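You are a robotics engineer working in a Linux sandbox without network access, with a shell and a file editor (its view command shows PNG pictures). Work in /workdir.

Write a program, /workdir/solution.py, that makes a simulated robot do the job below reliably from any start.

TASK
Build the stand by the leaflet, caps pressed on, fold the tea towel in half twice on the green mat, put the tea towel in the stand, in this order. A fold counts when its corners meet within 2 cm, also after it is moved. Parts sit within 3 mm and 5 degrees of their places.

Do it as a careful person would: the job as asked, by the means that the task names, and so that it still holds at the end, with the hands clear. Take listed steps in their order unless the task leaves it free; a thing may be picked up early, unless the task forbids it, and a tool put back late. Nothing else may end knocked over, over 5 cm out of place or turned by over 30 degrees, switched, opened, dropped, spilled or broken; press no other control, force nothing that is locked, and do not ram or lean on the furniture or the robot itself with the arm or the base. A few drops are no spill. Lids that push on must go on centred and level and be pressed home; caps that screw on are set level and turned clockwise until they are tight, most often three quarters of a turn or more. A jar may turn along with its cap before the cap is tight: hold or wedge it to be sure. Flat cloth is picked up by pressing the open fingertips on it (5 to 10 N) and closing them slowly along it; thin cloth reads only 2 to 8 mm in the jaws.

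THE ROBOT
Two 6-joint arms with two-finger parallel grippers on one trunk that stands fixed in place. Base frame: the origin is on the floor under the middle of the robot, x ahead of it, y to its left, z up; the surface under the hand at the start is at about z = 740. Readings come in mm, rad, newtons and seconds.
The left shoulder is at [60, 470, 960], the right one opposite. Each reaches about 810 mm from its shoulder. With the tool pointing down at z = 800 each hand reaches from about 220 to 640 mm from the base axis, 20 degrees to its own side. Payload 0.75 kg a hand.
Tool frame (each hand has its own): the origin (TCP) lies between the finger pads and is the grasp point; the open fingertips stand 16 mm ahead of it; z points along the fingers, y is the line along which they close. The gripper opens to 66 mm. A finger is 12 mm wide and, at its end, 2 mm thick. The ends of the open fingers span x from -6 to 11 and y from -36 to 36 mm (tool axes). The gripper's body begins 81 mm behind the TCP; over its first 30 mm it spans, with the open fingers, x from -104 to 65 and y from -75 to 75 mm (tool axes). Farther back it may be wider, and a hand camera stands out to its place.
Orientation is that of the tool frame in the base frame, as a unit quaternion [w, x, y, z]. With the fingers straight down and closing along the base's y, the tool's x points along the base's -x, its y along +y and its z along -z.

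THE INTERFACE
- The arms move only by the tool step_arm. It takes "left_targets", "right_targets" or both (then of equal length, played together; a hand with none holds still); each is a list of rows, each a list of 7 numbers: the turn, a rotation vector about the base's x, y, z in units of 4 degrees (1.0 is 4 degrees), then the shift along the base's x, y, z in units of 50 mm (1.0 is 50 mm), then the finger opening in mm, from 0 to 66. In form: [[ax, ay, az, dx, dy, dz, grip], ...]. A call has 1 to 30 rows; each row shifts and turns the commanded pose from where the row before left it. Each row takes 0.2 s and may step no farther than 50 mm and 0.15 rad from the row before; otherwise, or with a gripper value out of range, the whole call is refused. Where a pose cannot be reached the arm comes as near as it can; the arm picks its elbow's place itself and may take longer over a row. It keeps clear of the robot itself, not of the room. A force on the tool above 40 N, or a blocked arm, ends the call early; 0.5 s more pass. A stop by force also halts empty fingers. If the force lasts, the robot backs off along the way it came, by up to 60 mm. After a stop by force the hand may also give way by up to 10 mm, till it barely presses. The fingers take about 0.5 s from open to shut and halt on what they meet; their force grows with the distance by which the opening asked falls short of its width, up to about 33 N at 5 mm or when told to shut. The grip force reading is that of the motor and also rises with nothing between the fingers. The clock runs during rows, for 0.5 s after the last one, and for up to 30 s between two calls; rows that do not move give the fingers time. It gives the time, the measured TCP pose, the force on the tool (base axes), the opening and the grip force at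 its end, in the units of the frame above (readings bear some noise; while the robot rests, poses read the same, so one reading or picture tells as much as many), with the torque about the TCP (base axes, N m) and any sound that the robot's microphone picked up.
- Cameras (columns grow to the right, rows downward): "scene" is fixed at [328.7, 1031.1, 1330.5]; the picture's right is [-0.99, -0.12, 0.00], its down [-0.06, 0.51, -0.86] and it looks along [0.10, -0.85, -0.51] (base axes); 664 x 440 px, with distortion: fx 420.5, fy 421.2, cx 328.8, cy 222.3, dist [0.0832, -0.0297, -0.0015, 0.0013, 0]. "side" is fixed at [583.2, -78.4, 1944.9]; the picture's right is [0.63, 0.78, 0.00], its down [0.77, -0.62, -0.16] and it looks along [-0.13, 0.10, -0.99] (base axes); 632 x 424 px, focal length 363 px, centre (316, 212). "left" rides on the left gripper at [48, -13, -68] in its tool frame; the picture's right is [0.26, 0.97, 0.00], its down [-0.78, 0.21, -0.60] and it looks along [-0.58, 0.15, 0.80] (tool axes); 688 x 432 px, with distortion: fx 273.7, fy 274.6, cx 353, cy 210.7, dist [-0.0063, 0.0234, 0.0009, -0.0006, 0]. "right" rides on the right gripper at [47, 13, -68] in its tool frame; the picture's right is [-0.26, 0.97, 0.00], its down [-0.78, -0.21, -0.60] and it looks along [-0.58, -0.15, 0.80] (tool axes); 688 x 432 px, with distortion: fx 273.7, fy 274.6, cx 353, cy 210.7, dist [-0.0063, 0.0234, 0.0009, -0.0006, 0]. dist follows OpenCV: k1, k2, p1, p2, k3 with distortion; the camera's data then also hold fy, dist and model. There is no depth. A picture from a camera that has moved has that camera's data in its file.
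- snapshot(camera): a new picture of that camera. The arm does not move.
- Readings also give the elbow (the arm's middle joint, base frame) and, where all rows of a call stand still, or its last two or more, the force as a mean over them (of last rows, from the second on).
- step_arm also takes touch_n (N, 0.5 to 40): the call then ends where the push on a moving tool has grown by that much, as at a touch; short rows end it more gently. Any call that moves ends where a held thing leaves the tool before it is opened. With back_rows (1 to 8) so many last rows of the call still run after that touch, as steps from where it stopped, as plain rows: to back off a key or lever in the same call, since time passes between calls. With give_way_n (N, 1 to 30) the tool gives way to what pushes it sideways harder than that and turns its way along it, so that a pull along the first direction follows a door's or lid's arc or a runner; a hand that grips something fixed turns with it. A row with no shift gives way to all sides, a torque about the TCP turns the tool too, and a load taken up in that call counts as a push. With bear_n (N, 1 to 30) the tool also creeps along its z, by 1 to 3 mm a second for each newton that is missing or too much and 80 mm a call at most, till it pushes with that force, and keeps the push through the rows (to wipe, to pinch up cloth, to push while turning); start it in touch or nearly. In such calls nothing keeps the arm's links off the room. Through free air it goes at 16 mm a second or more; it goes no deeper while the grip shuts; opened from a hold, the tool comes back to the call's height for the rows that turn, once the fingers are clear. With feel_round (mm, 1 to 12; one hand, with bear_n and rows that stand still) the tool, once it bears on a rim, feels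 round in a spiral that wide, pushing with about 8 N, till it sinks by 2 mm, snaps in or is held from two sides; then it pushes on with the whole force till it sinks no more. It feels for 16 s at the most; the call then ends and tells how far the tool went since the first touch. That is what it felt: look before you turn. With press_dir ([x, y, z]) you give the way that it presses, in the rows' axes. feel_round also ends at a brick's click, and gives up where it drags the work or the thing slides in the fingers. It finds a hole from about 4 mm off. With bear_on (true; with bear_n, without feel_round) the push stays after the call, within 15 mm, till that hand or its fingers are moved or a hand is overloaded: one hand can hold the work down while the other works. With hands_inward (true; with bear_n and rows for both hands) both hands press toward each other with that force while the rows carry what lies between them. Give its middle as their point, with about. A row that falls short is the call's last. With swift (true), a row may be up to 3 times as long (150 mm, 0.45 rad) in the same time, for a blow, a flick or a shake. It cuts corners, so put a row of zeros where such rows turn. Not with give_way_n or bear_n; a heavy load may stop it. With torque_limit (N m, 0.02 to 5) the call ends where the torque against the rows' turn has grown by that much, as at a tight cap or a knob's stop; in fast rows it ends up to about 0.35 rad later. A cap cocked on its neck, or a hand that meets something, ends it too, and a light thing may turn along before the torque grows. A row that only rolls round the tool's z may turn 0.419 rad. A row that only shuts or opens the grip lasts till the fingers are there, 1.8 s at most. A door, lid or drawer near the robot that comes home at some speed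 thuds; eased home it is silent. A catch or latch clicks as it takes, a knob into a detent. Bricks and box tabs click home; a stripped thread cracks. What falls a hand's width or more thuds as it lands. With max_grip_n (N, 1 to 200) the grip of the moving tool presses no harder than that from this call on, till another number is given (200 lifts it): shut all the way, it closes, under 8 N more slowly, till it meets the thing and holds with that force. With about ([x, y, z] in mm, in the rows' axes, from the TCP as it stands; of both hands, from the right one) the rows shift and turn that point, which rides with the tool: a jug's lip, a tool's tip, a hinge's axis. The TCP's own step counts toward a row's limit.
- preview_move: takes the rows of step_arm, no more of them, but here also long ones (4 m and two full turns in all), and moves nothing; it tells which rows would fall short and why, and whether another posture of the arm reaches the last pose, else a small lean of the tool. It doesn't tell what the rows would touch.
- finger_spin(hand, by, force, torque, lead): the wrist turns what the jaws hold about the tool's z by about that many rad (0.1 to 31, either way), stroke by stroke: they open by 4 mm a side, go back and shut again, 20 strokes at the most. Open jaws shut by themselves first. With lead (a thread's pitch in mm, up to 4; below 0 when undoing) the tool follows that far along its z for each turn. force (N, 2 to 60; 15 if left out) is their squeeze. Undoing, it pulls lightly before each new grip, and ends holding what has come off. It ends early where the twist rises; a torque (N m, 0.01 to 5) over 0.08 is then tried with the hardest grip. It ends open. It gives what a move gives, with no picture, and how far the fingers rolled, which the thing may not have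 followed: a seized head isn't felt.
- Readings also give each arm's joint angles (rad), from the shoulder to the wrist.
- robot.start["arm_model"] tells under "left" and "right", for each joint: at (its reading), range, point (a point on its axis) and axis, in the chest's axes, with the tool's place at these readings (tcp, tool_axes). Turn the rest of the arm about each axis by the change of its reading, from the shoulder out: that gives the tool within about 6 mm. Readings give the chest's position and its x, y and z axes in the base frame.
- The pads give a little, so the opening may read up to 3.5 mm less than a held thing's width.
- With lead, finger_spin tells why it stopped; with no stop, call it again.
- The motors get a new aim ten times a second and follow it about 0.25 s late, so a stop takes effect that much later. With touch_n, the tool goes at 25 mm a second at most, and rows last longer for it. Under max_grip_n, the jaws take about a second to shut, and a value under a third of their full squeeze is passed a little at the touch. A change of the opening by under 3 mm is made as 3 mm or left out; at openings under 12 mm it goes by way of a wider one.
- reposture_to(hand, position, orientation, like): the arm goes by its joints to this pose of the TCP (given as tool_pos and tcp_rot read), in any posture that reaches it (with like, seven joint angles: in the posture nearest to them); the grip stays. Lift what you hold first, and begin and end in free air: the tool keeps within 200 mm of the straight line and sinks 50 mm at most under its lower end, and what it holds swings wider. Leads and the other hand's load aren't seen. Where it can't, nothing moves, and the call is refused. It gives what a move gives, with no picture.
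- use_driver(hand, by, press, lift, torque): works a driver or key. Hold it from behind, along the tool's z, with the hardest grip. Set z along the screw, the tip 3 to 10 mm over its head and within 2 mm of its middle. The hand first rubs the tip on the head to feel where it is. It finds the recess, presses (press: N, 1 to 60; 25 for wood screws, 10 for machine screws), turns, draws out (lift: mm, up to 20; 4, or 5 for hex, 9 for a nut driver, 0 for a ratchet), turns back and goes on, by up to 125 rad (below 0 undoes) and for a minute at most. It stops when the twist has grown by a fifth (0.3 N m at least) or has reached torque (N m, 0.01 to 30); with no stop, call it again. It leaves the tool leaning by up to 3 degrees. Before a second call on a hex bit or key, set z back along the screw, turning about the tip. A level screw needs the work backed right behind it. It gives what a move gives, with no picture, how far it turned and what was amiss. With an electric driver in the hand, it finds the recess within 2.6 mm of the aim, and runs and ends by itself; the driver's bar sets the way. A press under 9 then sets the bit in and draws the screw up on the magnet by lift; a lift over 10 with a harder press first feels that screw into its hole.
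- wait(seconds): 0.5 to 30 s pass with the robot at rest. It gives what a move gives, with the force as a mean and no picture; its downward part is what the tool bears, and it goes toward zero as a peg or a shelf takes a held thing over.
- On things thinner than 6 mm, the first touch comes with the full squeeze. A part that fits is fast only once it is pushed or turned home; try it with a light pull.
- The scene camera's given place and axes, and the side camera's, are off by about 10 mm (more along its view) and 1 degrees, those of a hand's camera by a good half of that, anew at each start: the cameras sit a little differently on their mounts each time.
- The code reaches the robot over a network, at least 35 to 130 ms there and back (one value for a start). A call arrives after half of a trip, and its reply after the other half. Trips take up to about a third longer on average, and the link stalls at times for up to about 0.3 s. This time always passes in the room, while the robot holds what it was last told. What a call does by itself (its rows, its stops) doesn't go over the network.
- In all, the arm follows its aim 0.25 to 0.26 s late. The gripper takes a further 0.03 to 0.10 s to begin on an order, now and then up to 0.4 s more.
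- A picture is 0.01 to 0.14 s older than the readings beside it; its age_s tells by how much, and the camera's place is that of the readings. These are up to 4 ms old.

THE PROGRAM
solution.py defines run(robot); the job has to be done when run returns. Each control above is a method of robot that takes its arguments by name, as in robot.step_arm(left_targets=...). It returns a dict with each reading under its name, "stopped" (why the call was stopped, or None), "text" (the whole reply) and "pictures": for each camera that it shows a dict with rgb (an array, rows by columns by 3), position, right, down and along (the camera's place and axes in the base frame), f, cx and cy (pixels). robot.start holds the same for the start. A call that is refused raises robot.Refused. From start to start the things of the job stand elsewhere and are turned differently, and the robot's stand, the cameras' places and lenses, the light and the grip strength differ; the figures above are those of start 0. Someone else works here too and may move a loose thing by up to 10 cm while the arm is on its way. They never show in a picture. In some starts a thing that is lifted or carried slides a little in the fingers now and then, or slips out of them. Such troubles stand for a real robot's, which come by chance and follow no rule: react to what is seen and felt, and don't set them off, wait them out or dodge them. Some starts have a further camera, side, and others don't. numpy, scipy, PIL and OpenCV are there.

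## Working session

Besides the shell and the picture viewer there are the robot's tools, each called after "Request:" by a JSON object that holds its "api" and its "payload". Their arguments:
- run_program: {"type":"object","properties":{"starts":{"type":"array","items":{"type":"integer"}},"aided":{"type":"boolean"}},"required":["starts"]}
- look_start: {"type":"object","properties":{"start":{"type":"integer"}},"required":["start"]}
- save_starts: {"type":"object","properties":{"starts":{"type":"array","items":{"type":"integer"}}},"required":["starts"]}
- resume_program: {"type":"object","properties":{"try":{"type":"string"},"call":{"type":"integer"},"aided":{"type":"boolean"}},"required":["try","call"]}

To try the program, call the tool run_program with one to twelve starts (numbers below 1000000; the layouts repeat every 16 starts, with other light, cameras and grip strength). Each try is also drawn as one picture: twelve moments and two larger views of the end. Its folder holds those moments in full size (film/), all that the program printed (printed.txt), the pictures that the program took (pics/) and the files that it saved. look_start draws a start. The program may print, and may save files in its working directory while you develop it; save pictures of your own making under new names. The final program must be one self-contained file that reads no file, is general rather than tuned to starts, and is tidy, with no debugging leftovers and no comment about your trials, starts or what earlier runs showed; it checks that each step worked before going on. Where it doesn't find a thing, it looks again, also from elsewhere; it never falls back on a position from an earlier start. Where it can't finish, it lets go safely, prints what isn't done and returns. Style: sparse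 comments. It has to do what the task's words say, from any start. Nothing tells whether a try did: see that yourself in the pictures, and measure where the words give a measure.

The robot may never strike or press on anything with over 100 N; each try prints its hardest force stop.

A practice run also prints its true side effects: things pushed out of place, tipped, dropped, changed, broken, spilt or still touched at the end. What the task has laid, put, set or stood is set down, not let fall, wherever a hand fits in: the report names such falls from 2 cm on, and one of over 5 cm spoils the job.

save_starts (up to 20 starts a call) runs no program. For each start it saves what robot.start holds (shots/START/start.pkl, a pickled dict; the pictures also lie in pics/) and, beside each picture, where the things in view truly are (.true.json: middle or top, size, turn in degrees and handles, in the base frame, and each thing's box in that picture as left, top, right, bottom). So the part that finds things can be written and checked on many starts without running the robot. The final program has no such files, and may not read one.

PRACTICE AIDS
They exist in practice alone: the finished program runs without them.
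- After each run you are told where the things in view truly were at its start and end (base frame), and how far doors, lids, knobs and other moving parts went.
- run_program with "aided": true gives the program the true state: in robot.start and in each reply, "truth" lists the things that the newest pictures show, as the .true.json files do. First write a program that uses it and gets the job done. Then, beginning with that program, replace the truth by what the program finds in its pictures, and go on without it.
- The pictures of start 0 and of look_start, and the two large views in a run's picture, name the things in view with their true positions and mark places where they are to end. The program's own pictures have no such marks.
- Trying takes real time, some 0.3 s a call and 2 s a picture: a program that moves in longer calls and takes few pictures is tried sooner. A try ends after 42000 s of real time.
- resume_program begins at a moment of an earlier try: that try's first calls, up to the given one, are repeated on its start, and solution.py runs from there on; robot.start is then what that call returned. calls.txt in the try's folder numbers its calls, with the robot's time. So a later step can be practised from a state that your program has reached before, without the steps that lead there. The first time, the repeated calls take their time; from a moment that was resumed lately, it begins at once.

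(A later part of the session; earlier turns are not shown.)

Request:
{"api": "run_program", "payload": {"starts": [270,271,272,273,274,275,276,277,278,279,280,281], "aided": true}}

```text
start 270: the program ran to its end; ended at 1827 s after 1132 calls; force stops 0; side effects: none; picture: runs/147_start270/film.png
truly, at the start (base frame, mm): stand middle [426.0, -362.0, 779.0], turned -79.0 degrees; long slat middle [308.0, 405.0, 755.0], turned -89.0 degrees; long slat middle [351.0, 406.0, 754.0], turned -90.0 degrees; long slat middle [394.0, 351.0, 754.0], turned -89.0 degrees; long slat middle [436.0, 406.0, 754.0], turned -90.0 degrees; short slat middle [479.0, 447.0, 754.0], turned -90.0 degrees; short slat middle [522.0, 447.0, 754.0], turned -90.0 degrees; short slat middle [564.0, 447.0, 754.0], turned -90.0 degrees; short slat middle [603.0, 493.0, 754.0], turned -91.0 degrees; price board middle [426.0, -362.0, 778.0], turned -79.0 degrees; dowel cap middle [503.0, 300.0, 758.0], turned 128.0 degrees; dowel cap middle [581.0, 302.0, 758.0], turned -156.0 degrees; tea towel middle [418.0, 38.0, 741.0], its own corners [[313.0, 266.0, 750.0], [246.0, -128.0, 741.0], [517.0, -184.0, 741.0], [583.0, 211.0, 741.0]], 100% lying open; green mat top [435.0, -20.0, 740.0], turned -90.0 degrees; stand top [426.0, -362.0, 752.0], turned -79.0 degrees; slat board middle [458.0, 406.0, 744.0], turned -90.0 degrees
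truly, at the end (base frame, mm): stand middle [422.0, -363.0, 779.0], turned -78.0 degrees; long slat middle [443.0, -460.0, 757.0], turned -168.0 degrees; long slat middle [402.0, -265.0, 757.0], turned -168.0 degrees; long slat middle [443.0, -461.0, 779.0], turned -168.0 degrees; long slat middle [402.0, -264.0, 779.0], turned -168.0 degrees; short slat middle [549.0, -337.0, 768.0], turned -78.0 degrees; short slat middle [295.0, -391.0, 768.0], turned -78.0 degrees; short slat middle [549.0, -336.0, 790.0], turned -78.0 degrees; short slat middle [294.0, -390.0, 790.0], turned -78.0 degrees; price board middle [549.0, -336.0, 822.0], turned 102.0 degrees; dowel cap middle [315.0, -488.0, 806.0], turned 30.0 degrees; dowel cap middle [274.0, -292.0, 806.0], turned 146.0 degrees; tea towel middle [430.0, -369.0, 759.0], its own corners [[324.0, -331.0, 753.0], [326.0, -327.0, 764.0], [325.0, -324.0, 757.0], [330.0, -330.0, 755.0]], 24% lying open; green mat top [435.0, -20.0, 740.0], turned -90.0 degrees; stand top [422.0, -363.0, 752.0], turned -78.0 degrees; slat board middle [458.0, 406.0, 744.0], turned -90.0 degrees

start 271: the program ran to its end; ended at 1731 s after 1053 calls; force stops 1, the hardest at 45 N; side effects: none; picture: runs/147_start271/film.png
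truly, at the start (base frame, mm): stand middle [499.0, -368.0, 779.0], turned -113.0 degrees; long slat middle [344.0, 441.0, 754.0], turned -88.0 degrees; long slat middle [387.0, 443.0, 754.0], turned -88.0 degrees; long slat middle [429.0, 444.0, 754.0], turned -88.0 degrees; long slat middle [472.0, 445.0, 754.0], turned -88.0 degrees; short slat middle [514.0, 486.0, 754.0], turned -88.0 degrees; short slat middle [557.0, 487.0, 754.0], turned -88.0 degrees; short slat middle [604.0, 345.0, 754.0], turned -86.0 degrees; short slat middle [642.0, 490.0, 754.0], turned -88.0 degrees; price board middle [499.0, -368.0, 778.0], turned -113.0 degrees; dowel cap middle [540.0, 296.0, 758.0], turned -163.0 degrees; dowel cap middle [734.0, 379.0, 749.0], turned -129.0 degrees; tea towel middle [481.0, -11.0, 741.0], its own corners [[366.0, 214.0, 741.0], [316.0, -185.0, 741.0], [590.0, -229.0, 741.0], [640.0, 169.0, 741.0]], 100% lying open; green mat top [485.0, 30.0, 740.0], turned -90.0 degrees; stand top [499.0, -368.0, 752.0], turned -113.0 degrees
truly, at the end (base frame, mm): stand middle [497.0, -369.0, 779.0], turned -113.0 degrees; long slat middle [459.0, -461.0, 757.0], turned 157.0 degrees; long slat middle [535.0, -277.0, 757.0], turned 157.0 degrees; long slat middle [457.0, -462.0, 779.0], turned 157.0 degrees; long slat middle [536.0, -276.0, 779.0], turned 157.0 degrees; short slat middle [616.0, -420.0, 768.0], turned -113.0 degrees; short slat middle [377.0, -319.0, 768.0], turned -113.0 degrees; short slat middle [616.0, -420.0, 790.0], turned -113.0 degrees; short slat middle [376.0, -318.0, 790.0], turned -113.0 degrees; price board middle [616.0, -419.0, 822.0], turned -113.0 degrees; dowel cap middle [338.0, -411.0, 806.0], turned 123.0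 degrees; dowel cap middle [416.0, -227.0, 806.0], turned 166.0 degrees; tea towel middle [501.0, -365.0, 759.0], its own corners [[437.0, -282.0, 753.0], [446.0, -284.0, 781.0], [432.0, -282.0, 785.0], [440.0, -294.0, 754.0]], 27% lying open; green mat top [485.0, 30.0, 740.0], turned -90.0 degrees; stand top [497.0, -369.0, 752.0], turned -113.0 degrees; slat board middle [494.0, 446.0, 744.0], turned -88.0 degrees

start 272: the program ran to its end; ended at 1863 s after 1079 calls; force stops 0; side effects: none; picture: runs/147_start272/film.png
truly, at the start (base frame, mm): stand middle [499.0, -344.0, 779.0], turned -98.0 degrees; long slat middle [328.0, 432.0, 754.0], turned -87.0 degrees; long slat middle [371.0, 435.0, 754.0], turned -87.0 degrees; long slat middle [414.0, 437.0, 754.0], turned -87.0 degrees; long slat middle [457.0, 440.0, 754.0], turned -87.0 degrees; short slat middle [497.0, 482.0, 754.0], turned -87.0 degrees; short slat middle [540.0, 484.0, 754.0], turned -87.0 degrees; short slat middle [583.0, 486.0, 754.0], turned -87.0 degrees; short slat middle [628.0, 520.0, 754.0], turned 86.0 degrees; price board middle [499.0, -344.0, 778.0], turned -98.0 degrees; dowel cap middle [514.0, 295.0, 758.0], turned -160.0 degrees; dowel cap middle [628.0, 310.0, 758.0], turned -46.0 degrees; tea towel middle [433.0, 32.0, 741.0], its own corners [[327.0, 261.0, 741.0], [262.0, -134.0, 733.0], [532.0, -190.0, 741.0], [599.0, 205.0, 741.0]], 100% lying open; green mat top [485.0, 30.0, 740.0], turned -90.0 degrees; stand top [499.0, -344.0, 752.0], turned -98.0 degrees
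truly, at the end (base frame, mm): stand middle [487.0, -343.0, 779.0], turned -96.0 degrees; long slat middle [478.0, -442.0, 757.0], turned 175.0 degrees; long slat middle [497.0, -243.0, 757.0], turned 174.0 degrees; long slat middle [477.0, -443.0, 779.0], turned 174.0 degrees; long slat middle [497.0, -243.0, 779.0], turned 174.0 degrees; short slat middle [616.0, -356.0, 768.0], turned -96.0 degrees; short slat middle [358.0, -330.0, 768.0], turned -96.0 degrees; short slat middle [617.0, -355.0, 790.0], turned -96.0 degrees; short slat middle [357.0, -330.0, 790.0], turned 84.0 degrees; price board middle [616.0, -356.0, 822.0], turned -96.0 degrees; dowel cap middle [348.0, -430.0, 806.0], turned 123.0 degrees; dowel cap middle [367.0, -231.0, 806.0], turned -99.0 degrees; tea towel middle [500.0, -350.0, 758.0], its own corners [[419.0, -277.0, 753.0], [408.0, -281.0, 762.0], [406.0, -275.0, 755.0], [424.0, -278.0, 755.0]], 27% lying open; green mat top [485.0, 30.0, 740.0], turned -90.0 degrees; stand top [487.0, -343.0, 752.0], turned -96.0 degrees; slat board middle [478.0, 441.0, 744.0], turned -87.0 degrees

start 273: the program ran to its end; ended at 1861 s after 1100 calls; force stops 0; side effects: none; picture: runs/147_start273/film.png
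truly, at the start (base frame, mm): stand middle [416.0, -447.0, 779.0], turned -88.0 degrees; long slat middle [296.0, 313.0, 755.0], turned -88.0 degrees; long slat middle [339.0, 315.0, 755.0], turned -88.0 degrees; long slat middle [381.0, 316.0, 755.0], turned -88.0 degrees; long slat middle [424.0, 317.0, 755.0], turned -88.0 degrees; short slat middle [466.0, 358.0, 755.0], turned -88.0 degrees; short slat middle [746.0, 321.0, 745.0], turned 77.0 degrees; short slat middle [554.0, 219.0, 755.0], turned -89.0 degrees; short slat middle [638.0, 433.0, 745.0], turned -80.0 degrees; price board middle [416.0, -447.0, 778.0], turned -88.0 degrees; dowel cap middle [470.0, 206.0, 759.0], turned -132.0 degrees; dowel cap middle [596.0, 246.0, 759.0], turned -10.0 degrees; tea towel middle [420.0, -58.0, 741.0], its own corners [[224.0, 102.0, 741.0], [339.0, -283.0, 741.0], [607.0, -213.0, 741.0], [492.0, 171.0, 740.0]], 100% lying open; green mat top [435.0, -70.0, 740.0], turned -90.0 degrees; stand top [416.0, -447.0, 752.0], turned -88.0 degrees; slat board middle [446.0, 317.0, 745.0], turned -88.0 degrees
truly, at the end (base frame, mm): stand middle [404.0, -446.0, 779.0], turned -86.0 degrees; long slat middle [409.0, -546.0, 757.0], turned -176.0 degrees; long slat middle [398.0, -346.0, 757.0], turned -176.0 degrees; long slat middle [411.0, -547.0, 779.0], turned -176.0 degrees; long slat middle [397.0, -346.0, 779.0], turned -176.0 degrees; short slat middle [534.0, -438.0, 768.0], turned -86.0 degrees; short slat middle [273.0, -454.0, 790.0], turned 94.0 degrees; short slat middle [274.0, -454.0, 768.0], turned -86.0 degrees; short slat middle [534.0, -438.0, 790.0], turned -86.0 degrees; price board middle [534.0, -438.0, 822.0], turned -86.0 degrees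; dowel cap middle [280.0, -554.0, 806.0], turned 126.0 degrees; dowel cap middle [267.0, -355.0, 806.0], turned -74.0 degrees; tea towel middle [411.0, -453.0, 757.0], its own corners [[306.0, -395.0, 753.0], [316.0, -396.0, 765.0], [313.0, -394.0, 758.0], [314.0, -407.0, 755.0]], 26% lying open; green mat top [435.0, -70.0, 740.0], turned -90.0 degrees; stand top [404.0, -446.0, 752.0], turned -86.0 degrees; slat board middle [444.0, 316.0, 744.0], turned -89.0 degrees

start 274: the program ran to its end; ended at 1813 s after 1103 calls; force stops 0; side effects: none; picture: runs/147_start274/film.png
truly, at the start (base frame, mm): stand middle [503.0, -452.0, 779.0], turned -92.0 degrees; long slat middle [317.0, 219.0, 754.0], turned 80.0 degrees; long slat middle [376.0, 346.0, 754.0], turned -91.0 degrees; long slat middle [419.0, 346.0, 754.0], turned -91.0 degrees; long slat middle [462.0, 345.0, 754.0], turned -91.0 degrees; short slat middle [505.0, 384.0, 754.0], turned -91.0 degrees; short slat middle [548.0, 384.0, 754.0], turned -91.0 degrees; short slat middle [628.0, 419.0, 754.0], turned -96.0 degrees; short slat middle [716.0, 313.0, 745.0], turned 92.0 degrees; price board middle [503.0, -452.0, 778.0], turned -92.0 degrees; dowel cap middle [547.0, 194.0, 758.0], turned 164.0 degrees; dowel cap middle [609.0, 207.0, 758.0], turned 115.0 degrees; tea towel middle [490.0, -91.0, 741.0], its own corners [[287.0, 60.0, 741.0], [418.0, -320.0, 741.0], [683.0, -240.0, 745.0], [553.0, 140.0, 741.0]], 100% lying open; green mat top [485.0, -70.0, 740.0], turned -90.0 degrees; stand top [503.0, -452.0, 752.0], turned -92.0 degrees; slat board middle [483.0, 345.0, 744.0], turned -91.0 degrees
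truly, at the end (base frame, mm): stand middle [495.0, -447.0, 779.0], turned -92.0 degrees; long slat middle [499.0, -346.0, 757.0], turned -2.0 degrees; long slat middle [491.0, -547.0, 757.0], turned 178.0 degrees; long slat middle [492.0, -546.0, 779.0], turned 178.0 degrees; long slat middle [499.0, -346.0, 779.0], turned 178.0 degrees; short slat middle [625.0, -451.0, 768.0], turned -92.0 degrees; short slat middle [366.0, -442.0, 768.0], turned -92.0 degrees; short slat middle [625.0, -452.0, 790.0], turned -92.0 degrees; short slat middle [364.0, -442.0, 790.0], turned 88.0 degrees; price board middle [624.0, -451.0, 822.0], turned -92.0 degrees; dowel cap middle [361.0, -542.0, 806.0], turned 71.0 degrees; dowel cap middle [368.0, -342.0, 806.0], turned 56.0 degrees; tea towel middle [490.0, -454.0, 758.0], its own corners [[410.0, -376.0, 753.0], [418.0, -379.0, 765.0], [411.0, -378.0, 759.0], [409.0, -379.0, 755.0]], 26% lying open; green mat top [485.0, -70.0, 740.0], turned -90.0 degrees; stand top [495.0, -447.0, 752.0], turned -92.0 degrees; slat board middle [483.0, 345.0, 744.0], turned -91.0 degrees

start 275: the program ran to its end; ended at 1927 s after 1164 calls; force stops 0; side effects: none; picture: runs/147_start275/film.png
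truly, at the start (base frame, mm): stand middle [405.0, -316.0, 779.0], turned -94.0 degrees; long slat middle [285.0, 445.0, 754.0], turned -90.0 degrees; long slat middle [328.0, 445.0, 754.0], turned -90.0 degrees; long slat middle [371.0, 445.0, 754.0], turned -90.0 degrees; long slat middle [413.0, 445.0, 754.0], turned -90.0 degrees; short slat middle [456.0, 485.0, 754.0], turned -90.0 degrees; short slat middle [499.0, 485.0, 754.0], turned -90.0 degrees; short slat middle [542.0, 485.0, 754.0], turned -90.0 degrees; short slat middle [621.0, 513.0, 751.0], turned -103.0 degrees; price board middle [405.0, -316.0, 778.0], turned -94.0 degrees; dowel cap middle [459.0, 288.0, 758.0], turned 162.0 degrees; dowel cap middle [674.0, 352.0, 749.0], turned -136.0 degrees; tea towel middle [377.0, 69.0, 740.0], its own corners [[295.0, 304.0, 760.0], [210.0, -77.0, 705.0], [453.0, -162.0, 741.0], [559.0, 224.0, 741.0]], 100% lying open; green mat top [435.0, 30.0, 740.0], turned -90.0 degrees; stand top [405.0, -316.0, 752.0], turned -94.0 degrees; slat board middle [435.0, 445.0, 744.0], turned -90.0 degrees
truly, at the end (base frame, mm): stand middle [398.0, -317.0, 779.0], turned -92.0 degrees; long slat middle [393.0, -417.0, 757.0], turned 177.0 degrees; long slat middle [401.0, -217.0, 757.0], turned 178.0 degrees; long slat middle [393.0, -417.0, 779.0], turned 178.0 degrees; long slat middle [401.0, -216.0, 779.0], turned 178.0 degrees; short slat middle [527.0, -322.0, 768.0], turned -92.0 degrees; short slat middle [267.0, -312.0, 768.0], turned -92.0 degrees; short slat middle [527.0, -322.0, 790.0], turned -92.0 degrees; short slat middle [267.0, -312.0, 790.0], turned 88.0 degrees; price board middle [528.0, -322.0, 822.0], turned -92.0 degrees; dowel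 cap middle [264.0, -411.0, 806.0], turned 92.0 degrees; dowel cap middle [272.0, -212.0, 806.0], turned 168.0 degrees; tea towel middle [402.0, -323.0, 758.0], its own corners [[312.0, -248.0, 753.0], [319.0, -256.0, 766.0], [314.0, -252.0, 758.0], [316.0, -249.0, 755.0]], 26% lying open; green mat top [435.0, 30.0, 740.0], turned -90.0 degrees; stand top [398.0, -317.0, 752.0], turned -92.0 degrees; slat board middle [435.0, 445.0, 744.0], turned -90.0 degrees

start 276: the program ran to its end; ended at 1570 s after 904 calls; force stops 0; side effects: none; picture: runs/147_start276/film.png
truly, at the start (base frame, mm): stand middle [430.0, -313.0, 779.0], turned -94.0 degrees; long slat middle [283.0, 462.0, 754.0], turned -87.0 degrees; long slat middle [326.0, 465.0, 754.0], turned -87.0 degrees; long slat middle [368.0, 467.0, 754.0], turned -87.0 degrees; long slat middle [411.0, 469.0, 754.0], turned -87.0 degrees; short slat middle [452.0, 511.0, 754.0], turned -87.0 degrees; short slat middle [494.0, 514.0, 754.0], turned -87.0 degrees; short slat middle [537.0, 516.0, 754.0], turned -87.0 degrees; short slat middle [580.0, 518.0, 754.0], turned -87.0 degrees; price board middle [430.0, -313.0, 778.0], turned -94.0 degrees; dowel cap middle [518.0, 356.0, 758.0], turned 86.0 degrees; dowel cap middle [741.0, 383.0, 749.0], turned -113.0 degrees; tea towel middle [420.0, 69.0, 741.0], its own corners [[258.0, 264.0, 741.0], [296.0, -135.0, 741.0], [572.0, -121.0, 741.0], [535.0, 279.0, 741.0]], 100% lying open; green mat top [435.0, 30.0, 740.0], turned -90.0 degrees; stand top [430.0, -313.0, 752.0], turned -94.0 degrees; slat board middle [433.0, 470.0, 744.0], turned -87.0 degrees
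truly, at the end (base frame, mm): stand middle [428.0, -316.0, 779.0], turned -93.0 degrees; long slat middle [423.0, -415.0, 757.0], turned 177.0 degrees; long slat middle [434.0, -216.0, 757.0], turned 177.0 degrees; long slat middle [423.0, -415.0, 779.0], turned 177.0 degrees; long slat middle [433.0, -216.0, 779.0], turned 177.0 degrees; short slat middle [558.0, -324.0, 768.0], turned -93.0 degrees; short slat middle [298.0, -308.0, 768.0], turned -93.0 degrees; short slat middle [558.0, -323.0, 790.0], turned -93.0 degrees; short slat middle [297.0, -308.0, 790.0], turned -93.0 degrees; price board middle [557.0, -324.0, 822.0], turned -93.0 degrees; dowel cap middle [293.0, -409.0, 806.0], turned -7.0 degrees; dowel cap middle [303.0, -209.0, 806.0], turned -166.0 degrees; tea towel middle [434.0, -322.0, 758.0], its own corners [[341.0, -258.0, 753.0], [352.0, -251.0, 771.0], [345.0, -247.0, 767.0], [348.0, -254.0, 759.0]], 27% lying open; green mat top [435.0, 30.0, 740.0], turned -90.0 degrees; stand top [428.0, -316.0, 752.0], turned -93.0 degrees; slat board middle [433.0, 470.0, 744.0], turned -87.0 degrees

start 277: the program ran to its end; ended at 1866 s after 1131 calls; force stops 0; side effects: none; picture: runs/147_start277/film.png
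truly, at the start (base frame, mm): stand middle [500.0, -488.0, 779.0], turned -97.0 degrees; long slat middle [338.0, 315.0, 754.0], turned -89.0 degrees; long slat middle [380.0, 316.0, 754.0], turned -89.0 degrees; long slat middle [423.0, 316.0, 754.0], turned -89.0 degrees; long slat middle [466.0, 317.0, 754.0], turned -89.0 degrees; short slat middle [508.0, 357.0, 754.0], turned -89.0 degrees; short slat middle [551.0, 358.0, 754.0], turned -89.0 degrees; short slat middle [594.0, 358.0, 754.0], turned -89.0 degrees; short slat middle [723.0, 323.0, 751.0], turned 159.0 degrees; price board middle [500.0, -488.0, 778.0], turned -97.0 degrees; dowel cap middle [534.0, 192.0, 758.0], turned -89.0 degrees; dowel cap middle [708.0, 175.0, 749.0], turned 138.0 degrees; tea towel middle [446.0, -78.0, 741.0], its own corners [[371.0, 160.0, 753.0], [257.0, -220.0, 727.0], [515.0, -311.0, 741.0], [633.0, 72.0, 741.0]], 100% lying open; green mat top [485.0, -120.0, 740.0], turned -90.0 degrees; stand top [500.0, -488.0, 752.0], turned -97.0 degrees; slat board middle [488.0, 317.0, 744.0], turned -89.0 degrees
truly, at the end (base frame, mm): stand middle [494.0, -489.0, 779.0], turned -96.0 degrees; long slat middle [484.0, -589.0, 757.0], turned 174.0 degrees; long slat middle [506.0, -389.0, 757.0], turned 174.0 degrees; long slat middle [484.0, -589.0, 779.0], turned 174.0 degrees; long slat middle [506.0, -390.0, 779.0], turned 174.0 degrees; short slat middle [624.0, -503.0, 768.0], turned -96.0 degrees; short slat middle [364.0, -476.0, 768.0], turned -96.0 degrees; short slat middle [624.0, -504.0, 790.0], turned -96.0 degrees; short slat middle [364.0, -475.0, 790.0], turned 84.0 degrees; price board middle [623.0, -503.0, 822.0], turned -96.0 degrees; dowel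 cap middle [354.0, -574.0, 806.0], turned 175.0 degrees; dowel cap middle [376.0, -376.0, 806.0], turned 70.0 degrees; tea towel middle [504.0, -503.0, 761.0], its own corners [[407.0, -434.0, 753.0], [442.0, -427.0, 759.0], [425.0, -426.0, 757.0], [417.0, -433.0, 755.0]], 24% lying open; green mat top [485.0, -120.0, 740.0], turned -90.0 degrees; stand top [494.0, -489.0, 752.0], turned -96.0 degrees; slat board middle [488.0, 317.0, 744.0], turned -89.0 degrees

start 278: the program ran to its end; ended at 1705 s after 1046 calls; force stops 0; side effects: none; picture: runs/147_start278/film.png
truly, at the start (base frame, mm): stand middle [431.0, -323.0, 779.0], turned -76.0 degrees; long slat middle [296.0, 456.0, 754.0], turned -89.0 degrees; long slat middle [339.0, 457.0, 754.0], turned -89.0 degrees; long slat middle [382.0, 378.0, 754.0], turned 90.0 degrees; long slat middle [424.0, 458.0, 754.0], turned -89.0 degrees; short slat middle [467.0, 499.0, 754.0], turned -89.0 degrees; short slat middle [513.0, 545.0, 754.0], turned 90.0 degrees; short slat middle [552.0, 500.0, 754.0], turned -89.0 degrees; short slat middle [674.0, 524.0, 745.0], turned 80.0 degrees; price board middle [431.0, -323.0, 778.0], turned -76.0 degrees; dowel cap middle [503.0, 283.0, 751.0], turned 13.0 degrees; dowel cap middle [606.0, 349.0, 758.0], turned -93.0 degrees; tea towel middle [361.0, 25.0, 740.0], its own corners [[247.0, 251.0, 741.0], [213.0, -147.0, 708.0], [467.0, -194.0, 741.0], [520.0, 204.0, 741.0]], 100% lying open; green mat top [435.0, 30.0, 740.0], turned -90.0 degrees; stand top [431.0, -323.0, 752.0], turned -76.0 degrees; slat board middle [446.0, 459.0, 744.0], turned -89.0 degrees
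truly, at the end (base frame, mm): stand middle [429.0, -324.0, 779.0], turned -76.0 degrees; long slat middle [454.0, -420.0, 757.0], turned -166.0 degrees; long slat middle [404.0, -226.0, 757.0], turned -166.0 degrees; long slat middle [454.0, -420.0, 779.0], turned 15.0 degrees; long slat middle [403.0, -226.0, 779.0], turned -166.0 degrees; short slat middle [555.0, -292.0, 768.0], turned -76.0 degrees; short slat middle [303.0, -356.0, 768.0], turned 104.0 degrees; short slat middle [555.0, -292.0, 790.0], turned -76.0 degrees; short slat middle [302.0, -355.0, 790.0], turned -76.0 degrees; price board middle [554.0, -292.0, 822.0], turned -76.0 degrees; dowel cap middle [327.0, -453.0, 806.0], turned 25.0 degrees; dowel cap middle [278.0, -259.0, 806.0], turned -153.0 degrees; tea towel middle [434.0, -327.0, 758.0], its own corners [[325.0, -283.0, 753.0], [335.0, -287.0, 765.0], [327.0, -286.0, 757.0], [331.0, -288.0, 755.0]], 26% lying open; green mat top [435.0, 30.0, 740.0], turned -90.0 degrees; stand top [429.0, -324.0, 752.0], turned -76.0 degrees; slat board middle [446.0, 459.0, 744.0], turned -89.0 degrees

start 279: the program ran to its end; ended at 1784 s after 1074 calls; force stops 0; side effects: none; picture: runs/147_start279/film.png
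truly, at the start (base frame, mm): stand middle [449.0, -460.0, 779.0], turned -70.0 degrees; long slat middle [282.0, 308.0, 754.0], turned -89.0 degrees; long slat middle [325.0, 309.0, 754.0], turned -89.0 degrees; long slat middle [368.0, 309.0, 754.0], turned -89.0 degrees; long slat middle [411.0, 310.0, 754.0], turned -89.0 degrees; short slat middle [453.0, 350.0, 754.0], turned -89.0 degrees; short slat middle [496.0, 351.0, 754.0], turned -89.0 degrees; short slat middle [539.0, 351.0, 754.0], turned -89.0 degrees; short slat middle [745.0, 324.0, 745.0], turned -96.0 degrees; price board middle [449.0, -460.0, 778.0], turned -70.0 degrees; dowel cap middle [508.0, 181.0, 758.0], turned -2.0 degrees; dowel cap middle [688.0, 157.0, 749.0], turned 123.0 degrees; tea towel middle [411.0, -118.0, 741.0], its own corners [[320.0, 117.0, 741.0], [229.0, -273.0, 741.0], [496.0, -346.0, 741.0], [588.0, 44.0, 741.0]], 100% lying open; green mat top [435.0, -120.0, 740.0], turned -90.0 degrees; stand top [449.0, -460.0, 752.0], turned -70.0 degrees; slat board middle [432.0, 310.0, 744.0], turned -89.0 degrees
truly, at the end (base frame, mm): stand middle [436.0, -459.0, 779.0], turned -67.0 degrees; long slat middle [476.0, -551.0, 757.0], turned -157.0 degrees; long slat middle [398.0, -367.0, 757.0], turned -157.0 degrees; long slat middle [476.0, -552.0, 779.0], turned -157.0 degrees; long slat middle [398.0, -367.0, 779.0], turned -157.0 degrees; short slat middle [555.0, -408.0, 768.0], turned 113.0 degrees; short slat middle [317.0, -510.0, 768.0], turned 113.0 degrees; short slat middle [557.0, -409.0, 790.0], turned 113.0 degrees; short slat middle [316.0, -510.0, 790.0], turned 113.0 degrees; price board middle [556.0, -409.0, 822.0], turned -67.0 degrees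; dowel cap middle [356.0, -602.0, 806.0], turned -107.0 degrees; dowel cap middle [278.0, -418.0, 806.0], turned 46.0 degrees; tea towel middle [443.0, -466.0, 758.0], its own corners [[325.0, -447.0, 753.0], [338.0, -444.0, 765.0], [332.0, -435.0, 758.0], [335.0, -447.0, 755.0]], 26% lying open; green mat top [435.0, -120.0, 740.0], turned -90.0 degrees; stand top [436.0, -459.0, 752.0], turned -67.0 degrees; slat board middle [432.0, 310.0, 744.0], turned -89.0 degrees

start 280: the program ran to its end; ended at 1690 s after 1040 calls; force stops 0; side effects: none; picture: runs/147_start280/film.png
truly, at the start (base frame, mm): stand middle [429.0, -386.0, 779.0], turned -69.0 degrees; long slat middle [285.0, 395.0, 754.0], turned -90.0 degrees; long slat middle [328.0, 395.0, 754.0], turned -90.0 degrees; long slat middle [731.0, 381.0, 745.0], turned 57.0 degrees; long slat middle [413.0, 395.0, 754.0], turned -90.0 degrees; short slat middle [456.0, 435.0, 754.0], turned -90.0 degrees; short slat middle [500.0, 463.0, 754.0], turned -95.0 degrees; short slat middle [542.0, 435.0, 754.0], turned -90.0 degrees; short slat middle [584.0, 435.0, 754.0], turned -90.0 degrees; price board middle [429.0, -386.0, 778.0], turned -69.0 degrees; dowel cap middle [480.0, 270.0, 758.0], turned -90.0 degrees; dowel cap middle [523.0, 274.0, 758.0], turned 10.0 degrees; tea towel middle [408.0, -51.0, 741.0], its own corners [[208.0, 103.0, 737.0], [332.0, -278.0, 741.0], [599.0, -202.0, 741.0], [474.0, 179.0, 741.0]], 100% lying open; green mat top [435.0, -20.0, 740.0], turned -90.0 degrees; stand top [429.0, -386.0, 752.0], turned -69.0 degrees; slat board middle [435.0, 395.0, 744.0], turned -90.0 degrees
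truly, at the end (base frame, mm): stand middle [427.0, -386.0, 779.0], turned -70.0 degrees; long slat middle [461.0, -480.0, 757.0], turned -159.0 degrees; long slat middle [392.0, -292.0, 757.0], turned -159.0 degrees; long slat middle [679.0, 518.0, 750.0], turned 58.0 degrees; long slat middle [462.0, -480.0, 779.0], turned -159.0 degrees; short slat middle [549.0, -341.0, 768.0], turned -70.0 degrees; short slat middle [306.0, -432.0, 768.0], turned -70.0 degrees; short slat middle [542.0, 435.0, 754.0], turned -90.0 degrees; short slat middle [584.0, 435.0, 754.0], turned -90.0 degrees; price board middle [494.0, -565.0, 766.0], turned -159.0 degrees; dowel cap middle [480.0, 270.0, 758.0], turned -90.0 degrees; dowel cap middle [523.0, 274.0, 758.0], turned 10.0 degrees; tea towel middle [448.0, -12.0, 741.0], its own corners [[293.0, 180.0, 741.0], [321.0, -215.0, 741.0], [595.0, -196.0, 741.0], [565.0, 196.0, 741.0]], 100% lying open; green mat top [435.0, -20.0, 740.0], turned -90.0 degrees; stand top [427.0, -386.0, 752.0], turned -70.0 degrees; slat board middle [435.0, 395.0, 744.0], turned -90.0 degrees
Stopped at part 6 of the stand: a long slat is not where it was. Not done: part 6 of the stand, part 7 of the stand, part 8 of the stand, part 9 of the stand, cap 1, cap 2, the first fold, the second fold, smoothing the hem, matching the corners, putting the towel in the stand, tidying it there, final.

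start 281: the program ran to its end; ended at 1964 s after 1226 calls; force stops 0; side effects: none; picture: runs/147_start281/film.png
truly, at the start (base frame, mm): stand middle [501.0, -383.0, 779.0], turned -77.0 degrees; long slat middle [338.0, 394.0, 754.0], turned -93.0 degrees; long slat middle [381.0, 392.0, 754.0], turned -93.0 degrees; long slat middle [423.0, 390.0, 754.0], turned -93.0 degrees; long slat middle [466.0, 388.0, 754.0], turned -93.0 degrees; short slat middle [511.0, 426.0, 754.0], turned -93.0 degrees; short slat middle [754.0, 363.0, 745.0], turned 103.0 degrees; short slat middle [596.0, 421.0, 754.0], turned -93.0 degrees; short slat middle [639.0, 419.0, 754.0], turned -93.0 degrees; price board middle [501.0, -383.0, 778.0], turned -77.0 degrees; dowel cap middle [548.0, 357.0, 758.0], turned 177.0 degrees; dowel cap middle [642.0, 241.0, 758.0], turned -170.0 degrees; tea towel middle [525.0, -4.0, 741.0], its own corners [[364.0, 190.0, 741.0], [401.0, -208.0, 741.0], [677.0, -194.0, 741.0], [640.0, 206.0, 741.0]], 100% lying open; green mat top [485.0, -20.0, 740.0], turned -90.0 degrees; stand top [501.0, -383.0, 752.0], turned -77.0 degrees
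truly, at the end (base frame, mm): stand middle [498.0, -385.0, 779.0], turned -75.0 degrees; long slat middle [524.0, -481.0, 757.0], turned -165.0 degrees; long slat middle [524.0, -482.0, 779.0], turned -165.0 degrees; long slat middle [473.0, -287.0, 757.0], turned -165.0 degrees; long slat middle [473.0, -288.0, 779.0], turned -165.0 degrees; short slat middle [624.0, -352.0, 768.0], turned -75.0 degrees; short slat middle [371.0, -418.0, 790.0], turned 105.0 degrees; short slat middle [373.0, -418.0, 768.0], turned -75.0 degrees; short slat middle [624.0, -352.0, 790.0], turned -75.0 degrees; price board middle [623.0, -351.0, 822.0], turned -75.0 degrees; dowel cap middle [347.0, -321.0, 806.0], turned 107.0 degrees; dowel cap middle [397.0, -514.0, 806.0], turned 98.0 degrees; tea towel middle [504.0, -385.0, 758.0], its own corners [[395.0, -340.0, 753.0], [407.0, -342.0, 765.0], [399.0, -342.0, 758.0], [399.0, -343.0, 755.0]], 26% lying open; green mat top [485.0, -20.0, 740.0], turned -90.0 degrees; stand top [498.0, -385.0, 752.0], turned -75.0 degrees; slat board middle [488.0, 387.0, 744.0], turned -93.0 degrees
```

```bash
cd /workdir/dev && python3 t103.py laid1,done,jogged,stowed,final 147; ./lg.sh "TROUBLE|STOP.*force|thud" 147 | cut -c1-170; python3 t119.py 147 | grep -E "271|276|277"; grep -aE "board|TROUBLE|CHECKPOINT (part [89]|clear)" ../runs/147_start270/log.txt | cut -c1-150
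```

```text
270 |L   3 -10 R   8  -3 |s   3   7  -7 e  -2  -3 -20 z10 w23:41 |s   1   6   4 e  -2  -1  -7 z 9 w12:41 |s  -1   5   4 e  -7  -6 -14 z11 w18:41 |s  -0   7   3 e  -6  -3  -3 z11 w12:41
271 |L   4  -5 R  15   2 |s   4  15   7 e  -2  -8 -25 z 9 w27:41 |s   3  15   7 e   8   9  -0 z11 w18:31 |s  -6   9  -4 e  -3  -1 -16 z10 w20:43 |s -10  -2   1 e  -7   5  -9 z28 w34:32
272 |L   6  -5 R  16   2 |s   6  12   3 e  -1  -7 -28 z10 w30:41 |s   3   8  -0 e   6  29  20 z15 w30:31 |s  -0   2  -3 e  -4  12  -2 z15 w19:43 |s  -0   1  -5 e  -5  13  11 z 9 w18:32
273 |L  -1  -5 R   6   3 |s  -2   9   5 e  -6 -15 -28 z 8 w30:41 |s  -0  11   5 e  -4  -6 -11 z11 w17:41 |s -12  -0  -2 e  -9 -12 -22 z10 w24:41 |s -12   1  -1 e  -8  -7 -10 z12 w16:41
274 |L   3  -5 R  11   4 |s   5   8   1 e  -2 -12 -29 z 9 w31:41 |s  -3   1  -2 e   5   9  -1 z12 w13:42 |s  -6 -12 -15 e  -5  -8 -26 z11 w32:41 |s  -3  -2  -2 e   0  -1  -8 z12 w15:41
275 |L   0  -8 R  10  -1 |s   1   3  -3 e  -4  -2 -26 z 9 w28:41 |s   0  -0  -3 e  -2   3  -9 z11 w15:41 |s  -3  -9 -10 e  -7  -7 -23 z13 w28:41 |s  -1  -4  -7 e  -4  -2  -8 z13 w17:41
276 |L   6  -7 R   8  -1 |s  10  17   4 e  -5  -5 -22 z12 w26:41 |s  10  19  18 e  -4  -2 -10 z 9 w22:41 |s   5  12  11 e  -6  -2 -21 z11 w26:41 |s   5  11   8 e  -7  -3 -10 z18 w22:41
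277 |L   2  -3 R  14   7 |s   2  10   4 e  -5 -17 -30 z 8 w31:41 |s   4  12   5 e  -2 -10 -13 z 8 w16:31 |s   2   7   8 e -11 -18 -33 z 6 w35:41 |s   2   9   9 e -10 -17 -34 z 6 w36:41
278 |L   0  -8 R   9  -1 |s  -1   9   1 e  -4  -3 -23 z12 w26:41 |s  -2   6   1 e  -1   3  -7 z 8 w12:43 |s  -9  -4  -8 e  -5  -4 -20 z 9 w24:41 |s  -6  -3  -6 e  -5  -1  -9 z12 w16:41
279 |L   4  -3 R   6   2 |s   4  13  -6 e  -4 -17 -20 z 8 w22:41 |s   4  15   2 e  -1  -8  -8 z 7 w17:31 |s  -6   6  -5 e  -9 -18 -19 z 8 w21:41 |s  -4   9  -2 e  -9 -11 -13 z12 w18:41
281 |L   3  -3 R  13   4 |s   2  -1 -16 e  -2 -12 -34 z20 w43:41 |s   1   7   5 e  -0  -0  -7 z12 w15:41 |s  -6  -6  -8 e  -8 -10 -25 z11 w28:41 |s  -4  -3  -4 e  -3  -3 -11 z12 w17:41
== 147_start270
   STOP stopped in row 6 (right hand): the held thing left the tool; the commanded pose is now the measured one []
TROUBLE 186 a move was stopped: stopped in row 6 (right hand): the held thing left the tool; the commanded pose is now the measured one | add fetch_and_mount mount check_
   STOP stopped in row 5 (right hand): the held thing left the tool; the commanded pose is now the measured one []
TROUBLE 605 a move was stopped: stopped in row 5 (right hand): the held thing left the tool; the commanded pose is now the measured one | add fetch_and_mount mount check_
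   STOP stopped in row 3 (right hand): it sank and bears again, or is held from two sides; the commanded pose is now the measured one []
   STOP stopped in row 3 (right hand): it sank and bears again, or is held from two sides; the commanded pose is now the measured one []
   STOP stopped in row 1 (left hand): the held thing left the tool; the commanded pose is now the measured one []
   STOP stopped in row 2 (left hand): the held thing left the tool; the commanded pose is now the measured one []
   STOP stopped in row 9 (left hand): the held thing left the tool; the commanded pose is now the measured one []
   STOP stopped in row 1 (right hand): the held thing left the tool; the commanded pose is now the measured one []
== 147_start271
   STOP stopped in row 3 (left hand): the force on the tool passed its limit at 45 N (the readings are from after the stop); the commanded pose is now the measured one []
TROUBLE 198 the left hand missed a long slat | add fetch_and_mount pass_slat hand_over take
   STOP stopped in row 3 (right hand): it sank and bears again, or is held from two sides; the commanded pose is now the measured one []
TROUBLE 706 the base of the stand was not found | add_cap set_cap measure_stand survey_stand
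   STOP stopped in row 1 (left hand): the held thing left the tool; the commanded pose is now the measured one []
   STOP stopped in row 9 (left hand): the held thing left the tool; the commanded pose is now the measured one []
   STOP stopped in row 24 (right hand): the held thing left the tool; the commanded pose is now the measured one []
== 147_start272
   STOP stopped in row 3 (right hand): it sank and bears again, or is held from two sides; the commanded pose is now the measured one []
   STOP stopped in row 1 (left hand): the held thing left the tool; the commanded pose is now the measured one []
   STOP stopped in row 9 (left hand): the held thing left the tool; the commanded pose is now the measured one []
   STOP stopped in row 9 (right hand): the held thing left the tool; the commanded pose is now the measured one []
== 147_start273
   STOP stopped in row 3 (right hand): it sank and bears again, or is held from two sides; the commanded pose is now the measured one []
   STOP stopped in row 3 (right hand): it sank and bears again, or is held from two sides; the commanded pose is now the measured one []
   STOP stopped in row 9 (left hand): the held thing left the tool; the commanded pose is now the measured one []
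   STOP stopped in row 1 (left hand): the held thing left the tool; the commanded pose is now the measured one []
   STOP stopped in row 1 (left hand): the held thing left the tool; the commanded pose is now the measured one []
   STOP stopped in row 14 (right hand): the held thing left the tool; the commanded pose is now the measured one []
   STOP stopped in row 11 (right hand): the held thing left the tool; the commanded pose is now the measured one []
   STOP stopped in row 9 (right hand): the held thing left the tool; the commanded pose is now the measured one []
== 147_start274
   STOP stopped in row 3 (right hand): it sank and bears again, or is held from two sides; the commanded pose is now the measured one []
   STOP stopped in row 3 (right hand): it sank and bears again, or is held from two sides; the commanded pose is now the measured one []
   STOP stopped in row 9 (left hand): the held thing left the tool; the commanded pose is now the measured one []
   STOP stopped in row 9 (left hand): the held thing left the tool; the commanded pose is now the measured one []
   STOP stopped in row 16 (right hand): the held thing left the tool; the commanded pose is now the measured one []
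   STOP stopped in row 9 (right hand): the held thing left the tool; the commanded pose is now the measured one []
   STOP stopped in row 9 (right hand): the held thing left the tool; the commanded pose is now the measured one []
   STOP stopped in row 1 (right hand): the held thing left the tool; the commanded pose is now the measured one []
== 147_start275
   SOUND 186 heard: thud
   STOP stopped in row 6 (right hand): the held thing left the tool; the commanded pose is now the measured one []
TROUBLE 187 a move was stopped: stopped in row 6 (right hand): the held thing left the tool; the commanded pose is now the measured one | add fetch_and_mount mount check_
   STOP stopped in row 7 (left hand): the held thing left the tool; the commanded pose is now the measured one []
TROUBLE 473 a move was stopped: stopped in row 7 (left hand): the held thing left the tool; the commanded pose is now the measured one | add fetch_and_mount pass_slat han
   STOP stopped in row 3 (right hand): it sank and bears again, or is held from two sides; the commanded pose is now the measured one []
   STOP stopped in row 1 (left hand): the held thing left the tool; the commanded pose is now the measured one []
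   STOP stopped in row 1 (right hand): the held thing left the tool; the commanded pose is now the measured one []
== 147_start276
   STOP stopped in row 3 (right hand): it sank and bears again, or is held from two sides; the commanded pose is now the measured one []
   STOP stopped in row 9 (left hand): the held thing left the tool; the commanded pose is now the measured one []
   STOP stopped in row 9 (left hand): the held thing left the tool; the commanded pose is now the measured one []
   STOP stopped in row 9 (left hand): the held thing left the tool; the commanded pose is now the measured one []
   STOP stopped in row 20 (right hand): the held thing left the tool; the commanded pose is now the measured one []
   STOP stopped in row 5 (right hand): the held thing left the tool; the commanded pose is now the measured one []
   STOP stopped in row 8 (right hand): the held thing left the tool; the commanded pose is now the measured one []
== 147_start277
TROUBLE 273 the right hand missed a long slat | add fetch_and_mount take_to_mount take
   STOP stopped in row 3 (right hand): it sank and bears again, or is held from two sides; the commanded pose is now the measured one []
   STOP stopped in row 3 (right hand): it sank and bears again, or is held from two sides; the commanded pose is now the measured one []
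   STOP stopped in row 9 (left hand): the held thing left the tool; the commanded pose is now the measured one []
   STOP stopped in row 9 (left hand): the held thing left the tool; the commanded pose is now the measured one []
   STOP out of reach ['left hand out of reach, approached as far as the arm can: row 19 (row 19: the arm is stretched; short by 15.0 mm and 0.035 rad)']
TROUBLE 1044 a move was stopped: out of reach | stow watch travel move move_together
== 147_start278
TROUBLE 384 the left hand missed a long slat | add fetch_and_mount pass_slat hand_over take
   STOP stopped in row 3 (right hand): it sank and bears again, or is held from two sides; the commanded pose is now the measured one []
   STOP stopped in row 3 (right hand): it sank and bears again, or is held from two sides; the commanded pose is now the measured one []
   STOP stopped in row 9 (left hand): the held thing left the tool; the commanded pose is now the measured one []
== 147_start279
   STOP stopped in row 3 (right hand): it sank and bears again, or is held from two sides; the commanded pose is now the measured one []
   STOP stopped in row 12 (right hand): the held thing left the tool; the commanded pose is now the measured one []
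   STOP stopped in row 6 (right hand): the held thing left the tool; the commanded pose is now the measured one []
   STOP stopped in row 5 (right hand): the held thing left the tool; the commanded pose is now the measured one []
   STOP stopped in row 9 (right hand): the held thing left the tool; the commanded pose is now the measured one []
== 147_start280
TROUBLE 400 a long slat is not where it was | add fetch_and_mount pass_slat measure
TROUBLE 492 a long slat is not where it was | add fetch_and_mount pass_slat measure
TROUBLE 585 a long slat is not where it was | add fetch_and_mount pass_slat measure
TROUBLE 677 a long slat is not where it was | add fetch_and_mount pass_slat measure
TROUBLE 769 a long slat is not where it was | add fetch_and_mount pass_slat measure
TROUBLE 854 a long slat is not where it was | add fetch_and_mount pass_slat measure
TROUBLE 945 a long slat is not where it was | add fetch_and_mount pass_slat measure
TROUBLE 1037 a long slat is not where it was | add fetch_and_mount pass_slat measure
== 147_start281
   STOP stopped in row 9 (left hand): the held thing left the tool; the commanded pose is now the measured one []
TROUBLE 199 a move was stopped: stopped in row 9 (left hand): the held thing left the tool; the commanded pose is now the measured one | add fetch_and_mount pass_slat han
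TROUBLE 587 the right hand missed a short slat | add fetch_and_mount take_to_mount take
   STOP stopped in row 3 (right hand): it sank and bears again, or is held from two sides; the commanded pose is now the measured one []
TROUBLE 807 the base of the stand was not found | add_cap set_cap measure_stand survey_stand
   STOP stopped in row 3 (right hand): it sank and bears again, or is held from two sides; the commanded pose is now the measured one []
   STOP stopped in row 9 (left hand): the held thing left the tool; the commanded pose is now the measured one []
   STOP stopped in row 1 (left hand): the held thing left the tool; the commanded pose is now the measured one []
   STOP stopped in row 1 (left hand): the held thing left the tool; the commanded pose is now the measured one []
147 271 l short 22 moved    5  14  19  25  z    5   7  tip z 2.1 pitch  0
147 271 l short 14 moved    7   8  10  12  z    4  11  tip z 1.5 pitch  0
147 271 r short 14 moved   -2  -1  -6  -6  z    7  13  tip z 1.3 pitch  0
147 271 r short 16 moved    8   3  18  19  z   32  28  tip z 1.6 pitch  0
147 276 l short 20 moved    0  -1  -1  -3  z    7  13  tip z 1.2 pitch  0
147 276 l short 18 moved    0   2   4  16  z    4   9  tip z 1.9 pitch  0
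147 276 r short 18 moved   11  10  10  22  z   14  18  tip z 1.9 pitch  0
147 277 l short 26 moved    4   7  11  21  z    4   8  tip z 2.9 pitch 15
   board [ 426.43 -360.37  751.75] 0.87957793 0.38
BAR price board [ 426.43 -360.37  751.75] 101.44 0.88 1
TAKE right price board 7.0 [ 0.06 -1.22 45.78] [-0.  0.]
CHECKPOINT clearing the base 89 t 138.6
TROUBLE 186 a move was stopped: stopped in row 6 (right hand): the held thing left the tool; the commanded pose is now the measured one | add fetch_an
CHECKPOINT part 8 of the stand 594 t 1020.4
   board [ 477.89 -545.08  739.34] 0.85657245 0.29
BAR price board [ 477.89 -545.08  739.34] 11.77 0.86 1
TAKE right price board 7.0 [-1.01 -1.96 46.61] [-0.  0.]
TROUBLE 605 a move was stopped: stopped in row 5 (right hand): the held thing left the tool; the commanded pose is now the measured one | add fetch_an
BAR fallen price board [ 476.77 -527.87  739.86] 14.04 0.82 1
BAR fallen price board [ 475.89 -527.42  737.43] 14.1 0.82 1
BAR fallen price board [ 481.14 -548.23  738.91] 13.69 0.83 1
   board [276.58  -6.34 739.86] 0.9092089 0.42
BAR price board [276.58  -6.34 739.86] 89.5 0.91 1
   board [276.27  -6.57 739.95] 0.9083339 0.41
BAR price board [276.27  -6.57 739.95] 89.51 0.91 1
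TAKE right price board 7.0 [-1.42 -0.86 46.84] [-0.  0.]
PECK price board 0 [-7.32 -6.69] 0.0 [-0.19 -0.62 -0.9  -0.62] [-1.23 -1.35  0.7  -1.36] [1.1 0.6 1. ]
CHECKPOINT part 9 of the stand 683 t 1165.4
```

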